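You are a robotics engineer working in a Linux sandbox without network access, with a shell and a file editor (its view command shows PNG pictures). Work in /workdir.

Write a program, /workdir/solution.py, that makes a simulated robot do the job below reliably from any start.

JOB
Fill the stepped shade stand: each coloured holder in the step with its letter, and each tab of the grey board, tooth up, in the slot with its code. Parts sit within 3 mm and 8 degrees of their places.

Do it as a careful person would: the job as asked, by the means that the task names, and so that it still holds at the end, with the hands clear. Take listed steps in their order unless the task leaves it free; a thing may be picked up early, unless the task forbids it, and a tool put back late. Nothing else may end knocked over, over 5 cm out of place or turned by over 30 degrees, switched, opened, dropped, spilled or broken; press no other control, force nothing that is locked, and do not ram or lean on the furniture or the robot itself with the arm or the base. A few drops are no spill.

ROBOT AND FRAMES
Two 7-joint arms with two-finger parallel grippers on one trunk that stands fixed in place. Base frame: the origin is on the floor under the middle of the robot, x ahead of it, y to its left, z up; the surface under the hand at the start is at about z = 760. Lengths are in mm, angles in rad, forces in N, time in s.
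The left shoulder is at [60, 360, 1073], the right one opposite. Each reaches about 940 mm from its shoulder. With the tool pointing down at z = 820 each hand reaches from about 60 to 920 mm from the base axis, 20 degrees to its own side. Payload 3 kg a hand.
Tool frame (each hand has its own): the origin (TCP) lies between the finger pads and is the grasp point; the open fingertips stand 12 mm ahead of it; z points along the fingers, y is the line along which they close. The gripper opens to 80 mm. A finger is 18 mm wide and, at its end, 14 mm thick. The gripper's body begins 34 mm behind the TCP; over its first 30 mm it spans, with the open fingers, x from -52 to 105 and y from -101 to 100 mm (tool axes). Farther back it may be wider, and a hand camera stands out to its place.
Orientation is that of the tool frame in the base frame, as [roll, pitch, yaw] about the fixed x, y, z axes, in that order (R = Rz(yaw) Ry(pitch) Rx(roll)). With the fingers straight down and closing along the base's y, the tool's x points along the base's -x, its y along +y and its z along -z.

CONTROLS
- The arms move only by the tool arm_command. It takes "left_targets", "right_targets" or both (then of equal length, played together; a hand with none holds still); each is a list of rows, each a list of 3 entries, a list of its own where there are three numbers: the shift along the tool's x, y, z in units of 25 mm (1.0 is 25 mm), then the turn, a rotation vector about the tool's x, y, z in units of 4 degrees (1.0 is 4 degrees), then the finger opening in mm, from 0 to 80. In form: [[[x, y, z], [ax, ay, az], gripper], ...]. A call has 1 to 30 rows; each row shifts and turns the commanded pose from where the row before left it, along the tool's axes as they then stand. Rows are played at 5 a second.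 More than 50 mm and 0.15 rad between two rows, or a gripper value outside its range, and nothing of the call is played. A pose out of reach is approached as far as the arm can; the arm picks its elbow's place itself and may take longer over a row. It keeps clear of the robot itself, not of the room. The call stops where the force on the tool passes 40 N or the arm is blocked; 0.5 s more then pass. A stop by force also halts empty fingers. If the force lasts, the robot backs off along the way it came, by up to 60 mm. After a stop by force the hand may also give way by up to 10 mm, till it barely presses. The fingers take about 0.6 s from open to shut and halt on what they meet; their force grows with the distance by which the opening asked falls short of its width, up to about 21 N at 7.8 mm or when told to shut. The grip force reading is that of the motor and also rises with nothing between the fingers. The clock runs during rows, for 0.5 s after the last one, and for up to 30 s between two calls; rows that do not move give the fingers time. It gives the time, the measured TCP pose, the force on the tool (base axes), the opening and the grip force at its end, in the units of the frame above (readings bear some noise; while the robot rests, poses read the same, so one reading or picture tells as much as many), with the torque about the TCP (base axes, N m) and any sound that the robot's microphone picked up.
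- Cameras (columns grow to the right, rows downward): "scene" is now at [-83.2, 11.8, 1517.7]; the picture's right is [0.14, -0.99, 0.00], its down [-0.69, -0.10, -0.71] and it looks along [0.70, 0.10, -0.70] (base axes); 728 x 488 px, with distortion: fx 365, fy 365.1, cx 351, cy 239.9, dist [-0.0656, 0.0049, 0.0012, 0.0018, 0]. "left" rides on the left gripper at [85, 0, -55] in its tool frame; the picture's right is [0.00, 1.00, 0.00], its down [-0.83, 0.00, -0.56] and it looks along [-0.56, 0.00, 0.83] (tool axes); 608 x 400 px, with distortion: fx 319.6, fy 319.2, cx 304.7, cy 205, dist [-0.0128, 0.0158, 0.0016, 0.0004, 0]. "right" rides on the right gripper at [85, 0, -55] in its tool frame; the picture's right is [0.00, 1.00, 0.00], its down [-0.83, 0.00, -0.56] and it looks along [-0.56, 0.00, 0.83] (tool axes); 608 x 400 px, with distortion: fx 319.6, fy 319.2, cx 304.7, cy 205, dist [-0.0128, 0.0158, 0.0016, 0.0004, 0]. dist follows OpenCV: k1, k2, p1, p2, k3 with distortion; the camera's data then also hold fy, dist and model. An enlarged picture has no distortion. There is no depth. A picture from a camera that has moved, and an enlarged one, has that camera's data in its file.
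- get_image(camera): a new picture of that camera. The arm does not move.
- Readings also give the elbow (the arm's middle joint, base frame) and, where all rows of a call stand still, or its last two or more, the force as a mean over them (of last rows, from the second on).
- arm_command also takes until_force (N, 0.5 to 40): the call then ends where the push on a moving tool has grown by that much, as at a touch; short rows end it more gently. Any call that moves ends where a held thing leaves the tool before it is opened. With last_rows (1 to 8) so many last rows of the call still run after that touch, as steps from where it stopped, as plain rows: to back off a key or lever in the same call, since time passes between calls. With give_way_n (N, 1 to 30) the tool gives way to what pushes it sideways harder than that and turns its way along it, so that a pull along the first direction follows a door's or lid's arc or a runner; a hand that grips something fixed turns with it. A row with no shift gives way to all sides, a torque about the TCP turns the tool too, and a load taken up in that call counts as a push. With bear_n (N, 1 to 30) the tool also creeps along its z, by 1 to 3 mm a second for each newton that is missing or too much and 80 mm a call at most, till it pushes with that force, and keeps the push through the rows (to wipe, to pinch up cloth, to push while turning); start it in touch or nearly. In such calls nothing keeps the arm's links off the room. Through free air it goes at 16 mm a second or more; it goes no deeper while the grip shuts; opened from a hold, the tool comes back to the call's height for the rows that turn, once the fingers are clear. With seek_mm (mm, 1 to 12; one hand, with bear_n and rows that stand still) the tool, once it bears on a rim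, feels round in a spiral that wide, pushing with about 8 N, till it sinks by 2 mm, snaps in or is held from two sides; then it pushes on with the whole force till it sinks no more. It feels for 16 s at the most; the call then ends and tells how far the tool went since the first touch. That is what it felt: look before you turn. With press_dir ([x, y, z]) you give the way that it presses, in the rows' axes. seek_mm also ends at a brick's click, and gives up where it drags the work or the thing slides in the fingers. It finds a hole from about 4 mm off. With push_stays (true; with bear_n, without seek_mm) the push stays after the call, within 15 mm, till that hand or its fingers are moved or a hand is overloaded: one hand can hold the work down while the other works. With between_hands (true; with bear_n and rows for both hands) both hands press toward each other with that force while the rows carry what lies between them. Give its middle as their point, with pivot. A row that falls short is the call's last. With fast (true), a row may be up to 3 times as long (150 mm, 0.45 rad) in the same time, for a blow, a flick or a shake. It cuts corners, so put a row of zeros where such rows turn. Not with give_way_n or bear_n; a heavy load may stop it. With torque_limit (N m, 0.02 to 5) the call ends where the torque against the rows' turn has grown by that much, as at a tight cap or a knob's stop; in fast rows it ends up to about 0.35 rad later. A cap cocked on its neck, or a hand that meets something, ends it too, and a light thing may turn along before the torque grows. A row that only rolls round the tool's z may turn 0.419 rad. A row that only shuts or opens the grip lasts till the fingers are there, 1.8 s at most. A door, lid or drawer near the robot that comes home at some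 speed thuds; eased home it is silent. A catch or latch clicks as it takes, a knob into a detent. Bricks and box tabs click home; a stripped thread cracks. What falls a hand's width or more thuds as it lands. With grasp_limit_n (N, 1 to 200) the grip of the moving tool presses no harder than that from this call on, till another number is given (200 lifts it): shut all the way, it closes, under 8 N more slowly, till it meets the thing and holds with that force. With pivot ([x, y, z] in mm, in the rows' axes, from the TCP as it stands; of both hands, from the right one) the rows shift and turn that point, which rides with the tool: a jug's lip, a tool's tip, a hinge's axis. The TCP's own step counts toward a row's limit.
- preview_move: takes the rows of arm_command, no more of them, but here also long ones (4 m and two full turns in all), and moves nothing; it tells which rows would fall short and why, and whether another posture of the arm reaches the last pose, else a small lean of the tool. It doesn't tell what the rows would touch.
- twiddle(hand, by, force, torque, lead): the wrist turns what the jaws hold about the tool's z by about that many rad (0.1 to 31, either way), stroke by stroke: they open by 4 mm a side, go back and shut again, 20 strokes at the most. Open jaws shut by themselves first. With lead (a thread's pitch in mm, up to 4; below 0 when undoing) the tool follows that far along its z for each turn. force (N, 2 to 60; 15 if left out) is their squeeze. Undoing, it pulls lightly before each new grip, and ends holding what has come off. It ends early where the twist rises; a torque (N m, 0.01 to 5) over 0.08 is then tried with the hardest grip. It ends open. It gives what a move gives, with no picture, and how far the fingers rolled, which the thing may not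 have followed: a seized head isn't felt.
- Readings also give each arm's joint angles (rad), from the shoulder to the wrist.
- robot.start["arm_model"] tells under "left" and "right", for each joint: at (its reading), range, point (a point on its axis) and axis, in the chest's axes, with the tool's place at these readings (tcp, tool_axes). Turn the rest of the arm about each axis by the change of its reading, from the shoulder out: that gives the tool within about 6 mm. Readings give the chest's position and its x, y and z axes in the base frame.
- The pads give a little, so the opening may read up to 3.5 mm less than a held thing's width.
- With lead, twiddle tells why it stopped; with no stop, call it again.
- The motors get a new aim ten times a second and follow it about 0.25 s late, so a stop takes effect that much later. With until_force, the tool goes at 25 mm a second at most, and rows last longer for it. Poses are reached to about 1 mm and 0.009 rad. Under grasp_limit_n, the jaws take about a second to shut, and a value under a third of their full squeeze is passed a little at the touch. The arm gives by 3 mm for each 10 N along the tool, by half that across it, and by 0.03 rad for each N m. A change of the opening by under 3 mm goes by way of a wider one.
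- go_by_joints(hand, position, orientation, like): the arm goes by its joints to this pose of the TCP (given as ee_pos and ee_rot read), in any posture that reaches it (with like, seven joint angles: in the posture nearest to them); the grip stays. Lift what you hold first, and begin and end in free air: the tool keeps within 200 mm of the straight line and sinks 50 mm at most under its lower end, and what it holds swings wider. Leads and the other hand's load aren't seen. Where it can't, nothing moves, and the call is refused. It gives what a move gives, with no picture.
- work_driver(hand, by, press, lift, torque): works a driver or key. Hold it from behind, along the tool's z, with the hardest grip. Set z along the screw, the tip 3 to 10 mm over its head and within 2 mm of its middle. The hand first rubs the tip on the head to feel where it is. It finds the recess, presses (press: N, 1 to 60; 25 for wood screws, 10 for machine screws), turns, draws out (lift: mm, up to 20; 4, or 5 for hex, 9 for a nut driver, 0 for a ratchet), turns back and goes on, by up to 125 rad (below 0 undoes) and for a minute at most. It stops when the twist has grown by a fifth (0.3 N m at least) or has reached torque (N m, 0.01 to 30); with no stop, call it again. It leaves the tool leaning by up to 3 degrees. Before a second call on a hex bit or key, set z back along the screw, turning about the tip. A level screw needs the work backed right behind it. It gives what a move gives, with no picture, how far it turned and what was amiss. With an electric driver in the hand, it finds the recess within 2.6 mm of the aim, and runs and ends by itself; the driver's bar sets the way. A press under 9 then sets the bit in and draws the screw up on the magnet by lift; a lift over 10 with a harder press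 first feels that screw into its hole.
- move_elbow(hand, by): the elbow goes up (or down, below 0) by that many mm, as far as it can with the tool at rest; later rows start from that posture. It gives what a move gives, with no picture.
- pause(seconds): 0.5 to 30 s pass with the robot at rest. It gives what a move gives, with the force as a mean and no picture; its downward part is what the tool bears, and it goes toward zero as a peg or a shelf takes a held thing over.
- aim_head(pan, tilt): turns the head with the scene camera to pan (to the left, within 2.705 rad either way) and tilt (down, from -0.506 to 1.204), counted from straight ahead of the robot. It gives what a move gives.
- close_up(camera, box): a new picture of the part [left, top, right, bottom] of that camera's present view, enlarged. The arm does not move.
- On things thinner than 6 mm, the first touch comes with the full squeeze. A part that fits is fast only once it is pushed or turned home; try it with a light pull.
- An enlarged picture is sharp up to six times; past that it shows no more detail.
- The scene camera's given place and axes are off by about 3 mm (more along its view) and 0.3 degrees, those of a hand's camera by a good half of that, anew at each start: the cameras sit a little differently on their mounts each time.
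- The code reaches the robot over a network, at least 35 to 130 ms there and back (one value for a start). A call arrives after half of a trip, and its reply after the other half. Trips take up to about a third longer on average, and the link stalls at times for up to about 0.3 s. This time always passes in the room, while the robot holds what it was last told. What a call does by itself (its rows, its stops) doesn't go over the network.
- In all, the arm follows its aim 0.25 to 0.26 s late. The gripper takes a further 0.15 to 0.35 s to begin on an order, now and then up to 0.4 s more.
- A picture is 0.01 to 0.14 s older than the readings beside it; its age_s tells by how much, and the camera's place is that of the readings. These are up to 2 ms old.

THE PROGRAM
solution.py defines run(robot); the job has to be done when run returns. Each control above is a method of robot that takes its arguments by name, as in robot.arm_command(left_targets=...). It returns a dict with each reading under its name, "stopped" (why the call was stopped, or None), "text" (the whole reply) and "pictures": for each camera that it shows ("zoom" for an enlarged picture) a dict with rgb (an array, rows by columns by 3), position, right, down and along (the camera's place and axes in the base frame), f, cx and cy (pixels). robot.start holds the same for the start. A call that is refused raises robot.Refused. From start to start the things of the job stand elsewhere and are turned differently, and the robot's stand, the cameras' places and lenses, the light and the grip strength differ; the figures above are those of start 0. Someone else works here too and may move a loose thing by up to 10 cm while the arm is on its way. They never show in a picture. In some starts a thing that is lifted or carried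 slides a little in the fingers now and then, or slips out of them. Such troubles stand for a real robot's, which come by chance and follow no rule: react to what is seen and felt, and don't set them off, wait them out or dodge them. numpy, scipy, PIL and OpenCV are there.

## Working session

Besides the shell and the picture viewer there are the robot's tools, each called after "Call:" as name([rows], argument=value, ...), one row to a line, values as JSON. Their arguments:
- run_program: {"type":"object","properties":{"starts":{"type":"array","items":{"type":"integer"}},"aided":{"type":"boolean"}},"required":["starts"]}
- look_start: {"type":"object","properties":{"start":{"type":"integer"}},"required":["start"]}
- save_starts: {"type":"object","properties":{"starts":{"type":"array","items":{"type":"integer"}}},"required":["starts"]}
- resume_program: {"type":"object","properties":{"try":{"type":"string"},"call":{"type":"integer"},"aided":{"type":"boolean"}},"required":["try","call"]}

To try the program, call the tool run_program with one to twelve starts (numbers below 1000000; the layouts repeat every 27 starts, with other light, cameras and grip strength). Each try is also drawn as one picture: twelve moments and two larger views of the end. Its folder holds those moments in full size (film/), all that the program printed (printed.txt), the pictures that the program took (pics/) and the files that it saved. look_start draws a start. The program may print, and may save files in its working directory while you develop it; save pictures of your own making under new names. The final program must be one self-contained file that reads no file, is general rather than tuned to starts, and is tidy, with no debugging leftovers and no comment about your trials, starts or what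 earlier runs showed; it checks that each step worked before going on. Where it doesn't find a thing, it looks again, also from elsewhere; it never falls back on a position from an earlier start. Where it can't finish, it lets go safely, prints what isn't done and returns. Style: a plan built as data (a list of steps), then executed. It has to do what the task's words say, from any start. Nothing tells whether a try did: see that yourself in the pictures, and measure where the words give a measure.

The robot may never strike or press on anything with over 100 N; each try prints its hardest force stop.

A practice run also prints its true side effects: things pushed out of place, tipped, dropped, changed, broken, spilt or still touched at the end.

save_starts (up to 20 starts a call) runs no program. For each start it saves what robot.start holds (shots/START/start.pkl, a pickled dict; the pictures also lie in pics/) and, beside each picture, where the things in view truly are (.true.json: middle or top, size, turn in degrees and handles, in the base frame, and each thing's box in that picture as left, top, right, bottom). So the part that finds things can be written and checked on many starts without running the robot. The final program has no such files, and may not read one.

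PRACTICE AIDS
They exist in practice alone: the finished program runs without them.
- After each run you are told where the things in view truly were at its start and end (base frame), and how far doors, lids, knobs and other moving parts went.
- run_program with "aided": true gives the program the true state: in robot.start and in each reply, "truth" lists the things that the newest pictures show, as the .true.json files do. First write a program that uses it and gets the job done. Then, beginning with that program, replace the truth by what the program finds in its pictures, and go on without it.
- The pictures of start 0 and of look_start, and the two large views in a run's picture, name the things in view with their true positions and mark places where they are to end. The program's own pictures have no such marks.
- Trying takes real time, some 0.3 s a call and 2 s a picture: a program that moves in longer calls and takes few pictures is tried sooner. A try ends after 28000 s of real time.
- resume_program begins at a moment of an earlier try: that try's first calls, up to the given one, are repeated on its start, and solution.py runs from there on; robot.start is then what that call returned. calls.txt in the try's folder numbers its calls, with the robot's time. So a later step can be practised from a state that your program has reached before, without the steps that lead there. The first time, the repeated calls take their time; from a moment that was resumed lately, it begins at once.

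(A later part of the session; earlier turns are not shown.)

```bash
cd /workdir; cat src/1_parts.py src/3_arms.py
```

```text
"""Fill the stepped shade stand: three holders into their steps, twelve tabs into their slots.

Parts are found by fitting their known shapes to camera pictures. Every grasp is chosen
against a model of the arms and a map of what stands on the desk. Lengths are in mm; a
"frame" is a 4x4 pose, in the base frame unless its name says otherwise.
"""
import contextlib
import copy
import functools
import itertools
from collections import namedtuple

import cv2
import numpy as np
from numpy.linalg import inv, norm
from scipy import ndimage
from scipy.optimize import differential_evolution, least_squares, linear_sum_assignment
from scipy.sparse.csgraph import dijkstra
from scipy.spatial import KDTree
from scipy.spatial.transform import Rotation


class Trouble(Exception):
    """A step did not work out; looking again and retrying may help."""


# ---------------------------------------------------------------------------- frames

def shift(x=0.0, y=0.0, z=0.0):
    frame = np.eye(4)
    frame[:3, 3] = x, y, z
    return frame


def spin(vector):
    """The frame turned by a rotation vector in radians."""
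    frame = np.eye(4)
    frame[:3, :3] = cv2.Rodrigues(np.asarray(vector, float))[0]
    return frame


def turn(axis, degrees):
    return spin(np.eye(3)["xyz".index(axis)] * np.radians(degrees))


def motion_of(six):
    """The frame of a shift and a rotation vector, given as six numbers."""
    return shift(*six[:3]) @ spin(six[3:])


def frame_of(position, axes):
    frame = shift(*position)
    frame[:3, :3] = Rotation.from_matrix(np.transpose(axes)).as_matrix()
    return frame


def rotation_of(frame):
    return Rotation.from_matrix(frame[:3, :3]).as_rotvec()


def place(frame, points):
    return np.asarray(points, float) @ frame[:3, :3].T + frame[:3, 3]


def place_all(frames, points):
    """The points placed by each of the frames."""
    return points @ frames[:, :3, :3].transpose(0, 2, 1) + frames[:, None, :3, 3]


def about(point, motion):
    """The motion carried out about a point instead of the origin."""
    return shift(*point) @ motion @ shift(*-np.asarray(point, float))


def raised(frame, height):
    return shift(z=height) @ frame


def gap(a, b):
    """Distance and angle in degrees between two frames."""
    return norm(a[:3, 3] - b[:3, 3]), np.degrees(norm(rotation_of(inv(a) @ b)))


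def blend(a, b, share):
    return shift(*share * (b - a)[:3, 3]) @ a @ spin(share * rotation_of(inv(a) @ b))


def heading(vector):
    return np.degrees(np.arctan2(vector[1], vector[0]))


def spread(limit, step):
    count = int(round(limit / step))
    return np.arange(-count, count + 1) * step


def batches(items, size):
    return [items[first:first + size] for first in range(0, len(items), size)]


DOWN = turn("y", 180)


# ---------------------------------------------------------------------------- the parts

def loop(corners):
    return list(zip(corners, corners[1:] + corners[:1]))


def outline(x0, x1, y0, y1, z):
    return loop([(x0, y0, z), (x1, y0, z), (x1, y1, z), (x0, y1, z)])


def keyed_outline(x, half_x, half_y, cut, z):
    """A rectangle with its two rear corners cut off."""
    side = [(x - half_x, half_y), (x + half_x - cut, half_y), (x + half_x, half_y - cut)]
    return loop([(a, b, z) for a, b in side] + [(a, -b, z) for a, b in side[::-1]])


def uprights(half_x, half_y, z0, z1, x=0.0, y=0.0):
    return [((x + a, y + b, z0), (x + a, y + b, z1))
            for a in (-half_x, half_x) for b in (-half_y, half_y)]


def block(half_x, half_y, z0, z1, x=0.0, y=0.0):
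    return (x - half_x, y - half_y, z0), (x + half_x, y + half_y, z1)


def corners_of(box):
    return np.array(list(itertools.product(*np.transpose(box))))


def skin(box, spacing):
    """Points all over the surface of a box."""
    ticks = [np.linspace(a, b, int(np.ceil((b - a) / spacing)) + 1) for a, b in zip(*box)]
    points = np.stack(np.meshgrid(*ticks), -1).reshape(-1, 3)
    return points[((points == box[0]) | (points == box[1])).any(1)]


class Shape:
    """A rigid part: solid boxes, and points along the edges that show in a picture."""

    def __init__(self, builds, spacing):
        boxes, edges = (sum(lists, []) for lists in zip(*builds))
        self.boxes = np.array(boxes, float)
        self.centre = (self.boxes[:, 0].min(0) + self.boxes[:, 1].max(0)) / 2
        self.corners = np.vstack([corners_of(box) for box in self.boxes])
        self.skin = np.vstack([skin(box, 2 * spacing) for box in self.boxes])
        points, tangents = [], []
        for start, end in np.array(edges, float):
            length = norm(end - start)
            count = max(2, int(length / spacing))
            margin = min(0.2, 1.0 / length)
            share = margin + (1 - 2 * margin) * (np.arange(count) + 0.5) / count
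            points.append(start + share[:, None] * (end - start))
            tangents.append(np.tile((end - start) / length, (count, 1)))
        self.points, self.tangents = np.vstack(points), np.vstack(tangents)

    def joined(self, other, offset):
        """This shape with the boxes and edges of another one, set at an offset."""
        both = copy.copy(self)
        both.boxes = np.vstack([self.boxes, other.boxes + offset])
        both.points = np.vstack([self.points, other.points[::2] + offset])
        both.tangents = np.vstack([self.tangents, other.tangents[::2]])
        return both


DESK_Z = 760.0
LETTERS = "ABC"
CODES = [letter + digit for letter in LETTERS for digit in "1234"]

# Board frame: the middle of its top; x runs up the steps, y along them to the left.
# The stand's frame is the same as long as nobody has shifted it on the board.
BOARD_HALF = (100.0, 205.0)
BOARD_THICKNESS = 6.0
STEPS = [(-6.0, 10.0), (32.0, 21.0), (70.0, 32.0)]
LETTER_PATCH_Y = 59.5
SOCKETS = [(x, side * y) for side in (1, -1) for x in (8.0, 60.0) for y in (108.0, 142.0, 176.0)]
SOCKET_DEPTH = 12.0
POCKET_DEPTH = 6.0

# Holder frame: the middle of its sole; x runs from the codes to the slots, slot 1 lies at +y.
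HOLDER_HEIGHT = 24.0
SLOT_X = 6.1
SLOT_Y = {"1": 37.5, "2": 12.5, "3": -12.5, "4": -37.5}
SLOT_DEPTH = 14.0

# Tab frame: the middle of its lower end; x runs through the flat handle, z up to the tooth.
TAB_HALF = (1.5, 4.8)
TAB_SHOULDER = 42.0
TAB_LENGTH = 57.0
TAB_BAND = (17.5, 24.0)
TAB_REST, TAB_SLANT = 2.5, 2.1  # lying flat: the height of its middle, and how the tooth props it up


def board_build():
    boxes, edges = [block(*BOARD_HALF, -BOARD_THICKNESS, 0)], []
    for x, y in SOCKETS:
        boxes.append(block(5, 8.1, 0, SOCKET_DEPTH, x, y))
        edges += outline(x - 5, x + 5, y - 8.1, y + 8.1, SOCKET_DEPTH)
        edges += uprights(5, 8.1, 0, SOCKET_DEPTH, x, y)
    return boxes, edges


def stand_build():
    boxes, edges = [], []
    for x, z in STEPS:
        boxes += [block(19, 68, 0, z, x), block(8.3, 50.3, z, z + 6, x - 4),
                  block(12.3, 42.3, z, z + 6, x)]
        edges += outline(x - 19, x + 19, -68, 68, z) + keyed_outline(x, 12.3, 50.3, 8, z + 6.2)
        for y in (-LETTER_PATCH_Y, LETTER_PATCH_Y):
            edges += outline(x - 8, x + 8, y - 6.5, y + 6.5, z)
    return boxes, edges


def holder_build():
    boxes = [block(12, 50, 6, 24), block(5.4, 46.4, 0, 6, -3), block(8.4, 40.4, 0, 6)]
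    edges = outline(-12, 12, -50, 50, 24) + outline(-12, 12, -50, 50, 6) + uprights(12, 50, 6, 24)
    edges += keyed_outline(0, 8.4, 46.4, 6, 0)
    edges += [((-12, y, 24), (12, y, 24)) for y in (-25, 0, 25)]
    for y in SLOT_Y.values():
        edges += outline(SLOT_X - 2.1, SLOT_X + 2.1, y - 5.4, y + 5.4, 23.8)
    return boxes, edges


def tab_build():
    x, y = TAB_HALF
    boxes = [block(x, y, 0, TAB_SHOULDER), block(3.3, 3.6, 46, 52), block(1.5, 4.3, 52, TAB_LENGTH)]
    edges = uprights(x, y, 0, TAB_SHOULDER) + outline(-x, x, -y, y, 0)
    edges += outline(-x, x, -y, y, TAB_SHOULDER)
    edges += [((side, -y, z), (side, y, z)) for side in (-x, x) for z in TAB_BAND]
    return boxes, edges


BOARD, STAND = Shape([board_build()], 1.5), Shape([stand_build()], 3.0)
BOARD_WITH_STAND = Shape([board_build(), stand_build()], 3.0)
HOLDER, TAB = Shape([holder_build()], 2.0), Shape([tab_build()], 1.0)

# The printed characters as pen strokes, 10 units high: (width, strokes).
GLYPHS = {
    "A": (5.2, [[(1, .9), (2.2, 9.1), (3, 9.1), (4.2, .9)], [(1.3, 2.7), (3.9, 2.7)]]),
    "B": (5.0, [[(1, 5.4), (2.5, 5.4), (4, 4.4), (4, 1.8), (3.2, .9), (1, .9), (1, 9.1), (3, 9.1),
                 (3.8, 8.2), (3.8, 6.4), (2.5, 5.4)]]),
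    "C": (4.9, [[(3.9, 7.2), (3.9, 8.3), (3.3, 9.1), (1.7, 9.1), (1, 8.3), (1, 1.7), (1.7, .9),
                 (3.3, .9), (3.9, 1.7), (3.9, 3.2)]]),
    "1": (3.4, [[(2.4, .9), (2.4, 9.1), (.8, 8)]]),
    "2": (5.0, [[(1, 7.2), (1, 8.2), (1.7, 9.1), (3.3, 9.1), (4, 8.2), (4, 6.8), (1.1, 2.5),
                 (1.1, .9), (4.1, .9)]]),
    "3": (5.0, [[(1, 7.4), (1, 8.3), (1.7, 9.1), (3.2, 9.1), (3.9, 8.2), (3.9, 6.4), (2.6, 5.4),
                 (4, 4.4), (4, 1.8), (3.3, .9), (1.7, .9), (1, 1.8), (1, 3.2)]]),
    "4": (5.4, [[(3.7, .9), (3.7, 9.1), (2.8, 9.1), (.9, 2.6), (4.6, 2.6)]]),
}
PRINT_SCALE = 4

# A flat patch on a part: its middle, its reading directions and its size.
Face = namedtuple("Face", "middle right up width height")


def face_points(face):
    across = (np.arange(int(face.width * PRINT_SCALE)) + 0.5) / PRINT_SCALE - face.width / 2
    down = (np.arange(int(face.height * PRINT_SCALE)) + 0.5) / PRINT_SCALE - face.height / 2
    return (np.array(face.middle) + across[None, :, None] * np.array(face.right)
            - down[:, None, None] * np.array(face.up))


def printed(face, words, size):
    """The ink on a face (1 where dark); words are (text, right of middle, above middle)."""
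    fine = 4 * PRINT_SCALE
    ink = np.zeros((int(face.height * fine), int(face.width * fine)), np.uint8)
    unit = size / 10
    for text, right, up in words:
        left = right - unit * (sum(GLYPHS[c][0] + 0.7 for c in text) - 0.7) / 2
        for width, strokes in (GLYPHS[c] for c in text):
            for stroke in strokes:
                xy = np.array(stroke) * unit + (left, up - size / 2)
                pixels = (xy * (1, -1) + (face.width / 2, face.height / 2)) * fine
                cv2.polylines(ink, [pixels.astype(np.int32)], False, 255, int(1.9 * unit * fine))
            left += unit * (width + 0.7)
    shape = (int(face.width * PRINT_SCALE), int(face.height * PRINT_SCALE))
    return cv2.resize(ink, shape, interpolation=cv2.INTER_AREA).astype(np.float32) / 255


def holder_faces(letter):
    """The four long faces of a holder, each with its ink."""
    top = Face((0, 0, 24), (0, -1, 0), (1, 0, 0), 96, 22)
    front = Face((-12, 0, 15), (0, -1, 0), (0, 0, 1), 96, 15)
    back = Face((12, 0, 15), (0, 1, 0), (0, 0, 1), 96, 15)
    sole = Face((0, 0, 0), (0, 1, 0), (1, 0, 0), 78, 14)
    top_ink = printed(top, [(letter + d, -y, -5.0) for d, y in SLOT_Y.items()], 10)
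    spots = face_points(top)
    for y in SLOT_Y.values():
        top_ink[(abs(spots[..., 0] - SLOT_X) < 2.1) & (abs(spots[..., 1] - y) < 5.4)] = 1
    front_ink = printed(front, [(letter + d, -y, 0.8) for d, y in SLOT_Y.items()], 10)
    return [(top, top_ink), (front, front_ink), (back, printed(back, [], 10)),
            (sole, printed(sole, [], 10))]


def tab_face(side, z, length):
    """A patch on the front (side -1) or back (side 1) of a tab; its code reads upward."""
    return Face((side * TAB_HALF[0], 0, z), (0, 0, 1), (0, -side, 0), length, 8.5)


HOLDER_FACES = {letter: holder_faces(letter) for letter in LETTERS}
TAB_INK = {code: printed(tab_face(-1, 0, 12), [(code, 0, 0)], 8.6) for code in CODES}
TAB_CODE_Z = 33.2


# ---------------------------------------------------------------------------- the arms

SIDES = {"left": 1, "right": -1}
CAMERA_MOUNT = frame_of((85, 0, -55), [(0, 1, 0), (-0.8275, 0, -0.5614), (-0.5614, 0, 0.8275)])
FINGER_TIP = 12.0
HAND_BOXES = np.array([
    block(21, 101, -108, -34), block(31, 40, -108, -70), block(13, 17, -82, -44, -41),  # body
    block(17, 15, -83, -48, 93), block(24, 7, -98, -68, 54),  # camera and its bracket
    block(25, 46, -146, -108, 0, 46), block(8, 52, -128, -108, 0, -52)], float)  # handle, cable
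FINGER_BOXES = np.array([((-9, 0, -6), (9, 14.5, FINGER_TIP)), ((-10, 3, -12), (10, 19, -6)),
                         ((-10, 6, -18), (10, 23, -12)), ((-11, 6, -34), (11, 27.5, -18))], float)
HAND_SKIN = np.vstack([skin(box, 6.0) for box in HAND_BOXES])
FINGER_SKIN = np.vstack([skin(box, 3.0) for box in FINGER_BOXES])
UNDERSIDE = np.array([(np.cos(a) * np.sin(b), np.sin(a) * np.sin(b), -np.cos(b))
                      for b, count in ((0, 1), (0.4, 7), (0.8, 12), (1.2, 16), (1.57, 16))
                      for a in np.arange(count) * 2 * np.pi / count])
ROW_LIMIT = 30
PACE = 45.0
STRAIGHTEST_ELBOW = 0.68


def both_fingers(points, opening):
    moved = points + (0, opening / 2, 0)
    return np.concatenate([moved, moved * (1, -1, 1)])


def gripper_boxes(opening):
    return np.concatenate([HAND_BOXES, np.sort(both_fingers(FINGER_BOXES, opening), axis=1)])


class Kinematics:
    """An arm's joints and bulk. Postures keep the third joint at zero, so the elbow is up."""

    def __init__(self, start, side):
        model = start["arm_model"][side]
        chest = frame_of(start["chest position"], start["chest axes"])
        self.rest, self.limits = np.array(model["at"]), np.array(model["range"])
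        self.limits = self.limits + (0.12, -0.12)
        self.limits[3, 0], self.limits[5, 0] = STRAIGHTEST_ELBOW, 0.25
        self.pivots, self.axes = place(chest, model["point"]), model["axis"] @ chest[:3, :3].T
        self.axes /= norm(self.axes, axis=1, keepdims=True)
        self.tool = chest @ frame_of(model["tcp"], model["tool_axes"])
        self.twists = np.zeros((7, 4, 4))
        self.twists[:, :3, :3] = np.cross(np.eye(3), self.axes[:, None])
        self.twists[:, :3, 3] = np.cross(self.pivots, self.axes)
        wrist = self.pivots[4]
        back = self.axes[4] * np.sign(self.axes[4] @ (self.pivots[3] - wrist))
        inward = -SIDES[side] * self.axes[5]
        self.forearm = np.array([np.r_[wrist + a * back + b * inward, radius] for a, b, radius in (
            (0, 0, 56), (0, 75, 56), (70, 75, 48), (140, 45, 52), (210, 10, 58), (280, 0, 60), (350, 0, 62))])
        self.wrist = np.array([(0, 0, -130, 51), (0, 0, -165, 49), (0, 0, -207, 53), (0, 0, -235, 50)], float)

    def links(self, postures):
        """For each joint, how the link behind it has moved from the rest posture."""
        angles = (postures - self.rest).T[..., None, None]
        twists = self.twists[:, None]
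        turns = np.eye(4) + np.sin(angles) * twists + (1 - np.cos(angles)) * (twists @ twists)
        return np.array(list(itertools.accumulate(turns, np.matmul)))

    def tools(self, postures):
        return self.links(postures)[-1] @ self.tool

    def solve(self, goals):
        """A posture for each tool frame, and whether it really gets there."""
        postures = np.tile((0.0, 0.5, 0.0, 1.6, 0.0, 1.1, 0.0), (len(goals), 1))
        postures[:, 0] = np.arctan2(*(goals[:, :2, 3] - self.pivots[0, :2]).T[::-1]) * self.axes[0, 2]
        left_over = inv(self.tools(postures)) @ goals
        postures[:, 6] = (self.axes[6] @ self.tool[:3, 2]) * np.arctan2(
            left_over[:, 1, 0] - left_over[:, 0, 1], left_over[:, 0, 0] + left_over[:, 1, 1])
        for _ in range(16):
            links = self.links(postures)
            tools = links[-1] @ self.tool
            axes = np.einsum("jnab,jb->nja", links[..., :3, :3], self.axes)
            pivots = np.einsum("jnab,jb->nja", links[..., :3, :], np.c_[self.pivots, np.ones(7)])
            effect = np.dstack([np.cross(axes, tools[:, None, :3, 3] - pivots) / 300, axes])
            effect[:, 2] = 0
            error = np.c_[(goals - tools)[:, :3, 3] / 300,
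                          np.cross(tools[:, :3, :3], goals[:, :3, :3], axis=1).sum(2) / 2]
            step = np.linalg.solve(effect @ effect.transpose(0, 2, 1) + 1e-3 * np.eye(7),
                                   effect @ error[..., None])[..., 0]
            postures += step / np.maximum(1, abs(step).max(1, keepdims=True) / 0.4)
        middle = self.limits.mean(1)
        postures = (postures - middle + np.pi) % (2 * np.pi) - np.pi + middle
        within = ((postures > self.limits[:, 0]) & (postures < self.limits[:, 1])).all(1)
        return postures, within & (abs(self.tools(postures) - goals)[:, :3].max((1, 2)) < 0.1)

    def underside(self, postures):
        """Points on the lower surface of forearm and wrist."""
        links = self.links(postures)
        balls = [place_all(frames, spheres[:, :3])[:, :, None] + spheres[:, 3:, None] * UNDERSIDE
                 for frames, spheres in ((links[4], self.forearm), (links[-1] @ self.tool, self.wrist))]
        return np.concatenate(balls, 1).reshape(len(postures), -1, 3)


class Arm:
    """One arm with its gripper and camera."""

    def __init__(self, robot, side):
        self.robot, self.side = robot, side
        self.model = Kinematics(robot.start, side)
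        self.lens = Lens(robot.start["pictures"][side])
        self.read(robot.start)
        self.aim, self.opening = self.pose, 80.0

    def read(self, reply):
        self.pose = shift(*reply[self.side + "_ee_pos"])
        self.pose[:3, :3] = Rotation.from_euler("xyz", reply[self.side + "_ee_rot"]).as_matrix()
        self.posture = np.array(reply[self.side + "_joint angles"])
        self.width = float(np.clip(reply[self.side + "_gripper_width"], 0, 80))
        self.force = np.array(reply[self.side + "_force"])

    def rows_through(self, goals, pace):
        """Rows that lead straight from goal to goal, each with the frame that it ends in."""
        at = self.aim
        for goal in goals:
            distance, angle = gap(at, goal)
            count = int(max(distance / pace, angle / 7.5)) + 1
            stride, twist = (goal - at)[:3, 3] / count, rotation_of(inv(at) @ goal) / count
            for _ in range(count):
                row = [(stride @ at[:3, :3] / 25).tolist(), (np.degrees(twist) / 4).tolist(), self.opening]
                at = shift(*stride) @ at @ spin(twist)
                yield row, at

    def play(self, goals, pace=PACE, wait=0, **options):
        """Moves through the goals and then waits some rows; gives why it stopped early, if it did."""
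        steps = list(self.rows_through(list(goals) + [goals[-1]] * wait, pace))
        for batch in batches(steps, ROW_LIMIT):
            rows, ends = zip(*batch)
            reply = self.robot.arm_command(**{self.side + "_targets": list(rows)}, **options)
            self.read(reply)
            distance, angle = gap(self.pose, ends[-1])
            stopped = reply["stopped"] or ("the arm fell short" if distance > 12 or angle > 4 else None)
            lost_track = stopped or "out of reach" in reply["text"]
            trust = 1.0 if lost_track else 1 - 0.8 / max(1.0, distance / 1.6, angle / 0.8)
            self.aim = blend(ends[-1], self.pose, trust)
            if stopped:
                return stopped
        return None

    def move(self, goals, **options):
        stopped = self.play(goals, **options)
        if stopped:
            raise Trouble(f"the {self.side} arm stopped: {stopped}")

    def aim_for(self, goal):
        """The aim that allows for the share of the present error that tends to stay."""
        return goal @ inv(blend(self.aim, self.pose, 0.45)) @ self.aim

    def settle(self, goal, point=(0, 0, 0), within=0.7):
        """Goes to a goal nearby, again and again until a point of the tool is where the goal has it."""
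        for _ in range(4):
            miss = place(self.pose, point) - place(goal, point)
            if norm(miss * (1, 1, 0.6)) < within and gap(self.pose, goal)[1] < 0.8:
                return
            self.move([self.aim_for(goal)], pace=8.0, wait=1)

    def set_fingers(self, opening):
        self.opening = opening
        self.play([self.aim])

    def raise_elbow(self):
        if abs(self.posture[2]) > 0.3:
            self.read(self.robot.move_elbow(hand=self.side, by=300))
            self.aim = self.pose

    def look(self, points=None):
        """A picture from the hand's camera, enlarged around the points if any are given."""
        camera = self.pose @ CAMERA_MOUNT
        picture = self.robot.close_up(camera=self.side, box=self.lens.box_around(camera, points))
        fingers = self.pose, gripper_boxes(self.width)[len(HAND_BOXES):]
        return View(picture["pictures"]["zoom"], self.lens, camera, [fingers])
```

```bash
cd /workdir; kill 9418; cat src/4_planning.py src/5_parts_handling.py
```

```text
# ---------------------------------------------------------------------------- planning moves

# Left of the board, from here back and from this height up, the arms keep out for the bench lamp.
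ROOF_X, ROOF_Y, ROOF_Z = -25.0, 325.0, 1150.0
SAMPLES_PER_ROW = 4
TOUCHING = 40.0


class Terrain:
    """How high everything on the desk reaches, and the room that this leaves for an arm."""

    def __init__(self, chart, ground, board, solids):
        self.chart, self.board = chart, board
        tops = np.zeros_like(ground)
        boxes = [place(frame, corners_of(box)) for frame, boxes in solids for box in boxes]
        for corners in sorted(boxes, key=lambda corners: corners[:, 2].max()):
            footprint = cv2.convexHull(chart.cells(corners)[:, ::-1].copy())
            cv2.fillConvexPoly(tops, footprint, corners[:, 2].max())
        self.heights = {0: np.maximum(ground, tops)}

    def over(self, points, margin):
        """The height of each point over all that lies within the margin of it."""
        if margin not in self.heights:
            self.heights[margin] = cv2.dilate(self.heights[0], disc(margin))
        return points[..., 2] - self.chart.value(self.heights[margin], points, DESK_Z)

    def room(self, points, margin):
        return self.over(points, margin).min(-1)

    def bumping(self, before, after):
        """How unwelcome it is to slide a part's points from here to there: into something, or up an edge."""
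        depths = -self.over(after, 1) * (self.over(before, 1) > -3.5)
        return 8 * (depths > 10).any(-1) + np.minimum(16, 250 * (abs(depths - 7) < 3.5).mean(-1))

    def under_roof(self, underside):
        x, y, _ = np.moveaxis(place(inv(self.board), underside), -1, 0)
        return ~((x > ROOF_X) & (y > ROOF_Y) & (underside[..., 2] + 60 > ROOF_Z)).any(-1)

    def bodies(self, model, tools, openings):
        """The tool frames within reach, by number; for each the points of the fingers, those of
        hand and forearm, and how near the joints come to their limits."""
        postures, reached = model.solve(tools)
        underside = model.underside(postures)
        chosen = np.flatnonzero(reached & self.under_roof(underside))
        tools, postures = tools[chosen], postures[chosen]
        apart = np.reshape(openings, (-1, 1, 1))[chosen] * both_fingers(0 * FINGER_SKIN, 1.0)
        fingers = place_all(tools, both_fingers(FINGER_SKIN, 0.0) + apart)
        bulk = np.hstack([place_all(tools, HAND_SKIN), underside[chosen]])
        slack = np.minimum(postures - model.limits[:, 0], model.limits[:, 1] - postures)
        return chosen, fingers, bulk, np.maximum(0, 1 - slack / 0.3).sum(1)

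    def strain(self, model, tools, openings, spare=0):
        """How unwelcome each tool frame is; infinite if out of reach or touching something."""
        strain = np.full(len(tools), np.inf)
        hopeful = np.flatnonzero((tools[:, 2, 2] < 0.1) & (self.room(place_all(tools, HAND_SKIN[::20]), 4) > 2))
        for batch in batches(hopeful, 50):
            chosen, fingers, bulk, stretch = self.bodies(model, tools[batch], np.array(openings)[batch])
            free = (self.room(fingers, 1 + spare) > 0.4 + spare) & (self.room(bulk, 4 + spare) > 2 + spare)
            close = sum(self.room(points, margin + spare) < height + spare for points, margin, height in (
                (bulk, 12, 7), (bulk, 7, 4), (bulk, 7, 4), (fingers, 4, 0.4)))
            strain[batch[chosen]] = np.where(free, close + 2 * stretch, np.inf)
        return strain

    def crowding(self, model, tools, openings):
        """Like the strain, but by degrees, so that a search can follow it; TOUCHING is too much."""
        crowding = np.full(len(tools), 10 * TOUCHING)
        chosen, fingers, bulk, stretch = self.bodies(model, tools, openings)
        crowding[chosen] = 2 * stretch
        for points, margin, height, weight in (
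                (fingers, 1, 0.4, TOUCHING), (fingers, 3, 0.4, 1), (bulk, 2, 1, TOUCHING),
                (bulk, 4, 2, 4), (bulk, 6, 3, 2), (bulk, 9, 5, 1.5), (bulk, 12, 7, 1)):
            count = (self.over(points, margin) < height).sum(1)
            crowding[chosen] += weight * ((count > 0) + 0.1 * np.log1p(count))
        return crowding

    def route(self, model, keys, carried):
        """Frames that lead through the keys and over all that is in the way, and a cost for them.

        carried are the points of the fingers and their load, in the tool's frame.
        """
        postures = sweep(model, keys)
        tools, underside = model.tools(postures), model.underside(postures)
        points = np.hstack([place_all(tools, np.vstack([HAND_SKIN, carried])), underside])
        lacking = ndimage.maximum_filter1d(12 - self.room(points, 10), 2 * SAMPLES_PER_ROW + 1)
        lifts = arch_over(np.maximum(lacking[::SAMPLES_PER_ROW], 0))
        frames = [raised(tool, lift) for tool, lift in zip(tools[::SAMPLES_PER_ROW], lifts)]
        postures, reached = model.solve(np.array(frames))
        unfit = ~(reached & self.under_roof(model.underside(postures)))
        pauses = [2 if lift > 15 else 1 for lift in lifts[[0, -1]]]
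        frames = frames[:1] * pauses[0] + frames[1:-1] + frames[-1:] * pauses[1]
        return frames[int(lifts[0] == 0):] + [keys[-1]], lifts.max() + 300 * unfit.mean() + 200 * unfit.any()

    def viewpoint(self, model, target, offset, yaw):
        """The cost and the tool frame of a look at the target, from about target + offset."""
        slides = spread(0.6, 0.15)
        strays = np.array([(x, y, 0) for x in slides for y in slides])
        eyes = target + offset + strays * norm(offset)
        rays = target + (eyes - target)[:, None] * np.linspace(0.15, 1, 60)[:, None]
        eye_costs = 9 * norm(strays, axis=1) + 6 * (self.room(rays, 0) < 0)
        rolls = np.array([turn("z", roll) @ inv(CAMERA_MOUNT) for roll in range(0, 360, 15)])
        tools = (np.array([aimed(eye, target) for eye in eyes])[:, None] @ rolls).reshape(-1, 4, 4)
        twist = abs((heading(tools[:, :2, 1].T) - 90 - yaw + 180) % 360 - 180)
        costs = np.repeat(eye_costs, len(rolls)) + 2 * np.arccos(-tools[:, 2, 2]) ** 2 + twist / 90
        for batch in batches(costs.argsort(), 50):
            total = costs[batch] + self.strain(model, tools[batch], np.full(len(batch), 80), spare=14)
            if total.min() < np.inf:
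                return total.min(), tools[batch[total.argmin()]]
        return np.inf, None


def aimed(eye, target):
    """A camera frame at the eye that looks at the target."""
    along = (target - eye) / norm(target - eye)
    right = np.cross(along, (1, 0, 0.5))
    right /= norm(right)
    return frame_of(eye, [right, np.cross(along, right), along])


def sweep(model, keys):
    """Postures that lead by the joints, at an even pace, through the key frames."""
    postures = model.solve(np.array(keys))[0]

    def between(shares):
        return np.transpose([np.interp(shares, range(len(keys)), joint) for joint in postures.T])

    shares = np.linspace(0, len(keys) - 1, 37)
    tools = model.tools(between(shares))
    rows = np.cumsum([0] + [max(distance / (0.85 * PACE), angle / 7, 1e-6)
                            for distance, angle in map(gap, tools, tools[1:])])
    samples = np.linspace(0, rows[-1], SAMPLES_PER_ROW * (int(rows[-1]) + 1) + 1)
    return between(np.interp(samples, rows, shares))


def arch_over(values):
    """The lowest curve without dips that lies over the values."""
    arch = values.copy()
    for i, j in itertools.combinations(range(len(values)), 2):
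        arch[i:j + 1] = np.maximum(arch[i:j + 1], np.linspace(values[i], values[j], j + 1 - i))
    return arch


def cheapest_chain(leg_costs):
    """The nodes on the cheapest way from the first node to the last, or none if there is no way."""
    totals, before = dijkstra(np.where(np.isinf(leg_costs), 0, leg_costs), indices=0, return_predecessors=True)
    chain = [len(leg_costs) - 1]
    while np.isfinite(totals[-1]) and chain[0] != 0:
        chain.insert(0, before[chain[0]])
    return chain if chain[0] == 0 else []


# ---------------------------------------------------------------------------- how the parts are handled

FROM_ABOVE = [(-60, 0, 165)]
FROM_FRONT_OR_BACK = [(-110, 0, 125), (110, 0, 125)]


class Thing:
    """frame is where the thing was last seen, or None while that is unknown."""

    def __init__(self, name, shape):
        self.name, self.shape, self.frame = name, shape, None

    def __str__(self):
        return self.name

    def middle(self, frame=None):
        return place(self.frame if frame is None else frame, self.shape.centre)

    def offset_from(self, frame):
        return norm(self.middle() - self.middle(frame)), gap(self.frame, frame)[1]

    def surroundings(self, frame=None, margin=0):
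        outward = self.shape.corners - self.shape.centre
        corners = self.shape.centre + 1.25 * outward + margin * np.sign(outward)
        return place(self.frame if frame is None else frame, corners)


class Part(Thing):
    """A thing that is carried. berth is what it sits in; sighting is the last close view of it."""

    def __init__(self, name, shape, code):
        super().__init__(f"{name} {code}", shape)
        self.code, self.berth, self.sighting = code, None, None
        self.mishaps = self.vain_searches = 0

    def lies(self):
        return abs(self.frame[2, self.long_axis]) < 0.7

    def viewing_offsets(self):
        return FROM_ABOVE if self.lies() else FROM_FRONT_OR_BACK

    def levelled(self):
        """The frame that the part rolls into when level fingers close on it."""
        _, first, second = np.roll(self.frame[2, :3], -self.long_axis)
        roll = np.degrees(np.arctan2(first, second)) if self.lies() else 0.0
        return self.frame @ about(self.shape.centre, turn("xyz"[self.long_axis], 45 - (roll + 45) % 90))

    def refit_held(self, grip, view):
        """The part as it sits in the fingers, where it may have slid down and swung."""
        firm = fit_shape(self.shape, self.frame, [view], self.held_doubt, self.held_reaches)
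        if grip.width < TAB_HALF[1]:
            return firm  # Seen edge-on, a slide does not show; the descent feels it instead.
        tool = self.frame @ grip.frame
        slips = np.array([raised(tool @ turn("y", swing) @ inv(tool), -slide)
                          for slide in range(-2, 13) for swing in spread(self.swing, 3)])
        slid = search_shape(self.shape, self.frame, view, slips, self.held_doubt, blur=0.6, tries=2)
        return slid if slid.support > firm.support + 0.06 else firm

    def spine(self):
        """The frame in the middle of a lying part that has y along the part and x level."""
        along = self.frame[:3, self.long_axis]
        level = turn("z", heading(along) - 90)[:3, 0]
        return frame_of(self.middle(), [level, along, np.cross(level, along)])

    def breadth(self):
        """How wide the lying part is for level fingers."""
        return float(self.widths @ abs(inv(self.levelled()) @ self.spine())[:3, 0])

    def makeshift_tools(self, choices, flip):
        """Tool frames in the spine's frame, and finger openings, for rows of choices.

        A row holds: how far along the part (a share), how far aside, how much too high, and by
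        how many degrees the hand is skewed, leans along the part and rolls over it.
        """
        along, aside, high, skew, _, roll = choices.T
        breadth, slant = self.breadth(), abs(np.tan(np.radians(skew)))
        tools = np.tile(np.eye(4), (len(choices), 1, 1))
        tools[:, :3, :3] = Rotation.from_euler("ZXY", choices[:, 3:], degrees=True).as_matrix()
        tools = tools @ turn("z", flip) @ DOWN
        x, y, z = tools[:, 2, :3].T
        tips = FINGER_TIP * z - 9 * abs(x) + breadth / 2 * abs(y) + np.maximum(0, -aside * y)
        tools[:, :2, 3] = aside[:, None] * tools[:, :2, 1]
        tools[:, 1, 3] += along * (self.grippable - breadth / 2 * slant - abs(aside) / 2) - 7 * tools[:, 1, 2]
        tools[:, 2, 3] = high - self.grip_depth - tips
        return tools, breadth * np.hypot(1, slant) + 18 * slant + 2 * abs(aside) + abs(roll) / 4 + 10


# A way to hold a part: the tool's frame in the part's, the part's width there, the finger
# openings for taking and for leaving it, and how much it is disliked. slack leads from that
# frame to the one before the fingers close, if they are to draw the part straight.
Grip = namedtuple("Grip", "frame width taking leaving cost slack", defaults=[np.eye(4)])


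class Berth:
    """A place for a part: the thing that carries it, its frame on that, and how deep it goes in."""

    def __init__(self, carrier, local, depth):
        self.carrier, self.local, self.depth = carrier, local, depth

    @property
    def frame(self):
        return self.carrier.frame @ self.local


def holder_grips():
    for roll, flip, offset, lean, depth in itertools.product(
            (0, 90, 180, 270), (-90, 90), (0, -20, 20, -37, 37), spread(45, 15), (6, 8, 15)):
        if depth == 15 or roll == 0:
            rise = 12 * np.cos(np.radians(lean)) + 9 * abs(np.sin(np.radians(lean))) - depth
            frame = (shift(*HOLDER.centre) @ turn("y", roll) @ shift(0, offset, 12 + rise)
                     @ turn("x", lean) @ turn("z", flip) @ DOWN)
            yield Grip(frame, 24.0, 38.0, 31.0, abs(offset) / 30 + abs(lean) / 15 + 2 * (depth < 8))


def tab_grips():
    """Grips on the flat of the handle and, less liked, across its edges."""
    for flip, lean in itertools.product((0, 180), spread(30, 7.5)):
        for height in (37.5, 39.5):
            frame = shift(z=height - abs(lean) / 12) @ turn("x", lean) @ turn("z", flip - 90) @ DOWN
            yield Grip(frame, 3.0, 26.0, 17.0, abs(lean) / 12 + (height - 37.5) / 2)
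        for height in (40.0, 46.0):
            frame = shift(z=height) @ turn("y", lean) @ turn("z", flip) @ DOWN
            yield Grip(frame, 9.6, 17.0, 16.0, 2.3 + abs(lean) / 12 + (height - 40) / 6)


def righting_grips():
    """Slanted grips with which a lying tab can be set upright; a fingertip's corner is near the ground."""
    for (yaw, width, reach), flip, lean in itertools.product(
            ((0, 9.6, 1.5), (-90, 3.0, 3.6)), (0, 180), (30, 45, 60, 75)):
        slant = turn("y", -lean) @ DOWN
        corner = place(slant, (-9, 0, FINGER_TIP))
        frame = turn("z", yaw) @ shift(*(reach, 0, 35) - corner) @ slant @ turn("z", flip)
        yield Grip(frame, width, width + 10, width + 7, abs(lean - 55) / 15)


def presses():
    """Tool frames that set the lowest part of the closed fingertips down on the origin."""
    tips = both_fingers(corners_of(FINGER_BOXES[0]), 0)
    for yaw, lean, roll in itertools.product(range(0, 360, 10), spread(20, 20), spread(15, 15)):
        tool = turn("z", yaw) @ turn("y", lean) @ turn("x", roll) @ DOWN
        corners = place(tool, tips)
        yield shift(*-corners[corners[:, 2] < corners[:, 2].min() + 1].mean(0)) @ tool


class Holder(Part):
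    long_axis, grips = 1, list(holder_grips())
    drop, safe_entry, tolerance = 2.5, 1.5, (2.0, 3.0)
    least_support, loose_doubt = 0.6, HOLDER_DOUBT
    held_doubt, held_reaches, swing = (1, 3, 3, 4, 2, 0.5), (3.0, 2.0, 1.2, 0.8), 18
    widths, grippable, grip_depth = np.array([24.0, 100.0, 24.0]), 46.0, 3.0
    leeway = [(-1, 1), (-23, 23), (0, 5), (-20, 20), (-50, 50), (-25, 25)]
    dislikes = np.array([1, 1 / 15, 1 / 4, 1 / 4, 1 / 30, 1 / 6])

    def __init__(self, letter):
        super().__init__("holder", HOLDER, letter)

    def refit(self, frame, view, reach=6.0):
        return refit_holder(self.code, frame, view, reach)


class Tab(Part):
    long_axis, upright_grips, lying_grips = 2, list(tab_grips()), list(righting_grips())
    drop, safe_entry, tolerance = 2.5, 6.0, (3.0, 7.0)
    least_support, loose_doubt = 0.68, (0.5, 1.5, 1.5, 3, 0.7, 0.7)
    held_doubt, held_reaches, swing = (0.7, 0.7, 0.4, 1, 1, 0.5), (1.2, 0.8), 0
    widths, grippable, grip_depth = np.array([3.0, 9.6, 57.0]), 22.0, 4.0
    leeway = [(-1, 0.5), (-23, 23), (0, 3), (-50, 50), (-35, 35), (-0.5, 0.5)]
    dislikes = np.array([1, 1 / 15, 1 / 4, 1 / 20, 1 / 10, 0])

    def __init__(self, code):
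        super().__init__("tab", TAB, code)

    @property
    def grips(self):
        return self.upright_grips + self.lying_grips * bool(self.lies())

    def refit(self, frame, view, reach=3.0):
        motions = desk_motions(self.middle(frame), spread(reach, 1))
        fit = search_shape(TAB, frame, view, motions, (0.7, 0.7, 1, 2, 2, 2), blur=0.6, tries=2)
        match = code_matches(fit.frame, view)[CODES.index(self.code)]
        return Fit(fit.frame, (fit.support + match) / 2)
```

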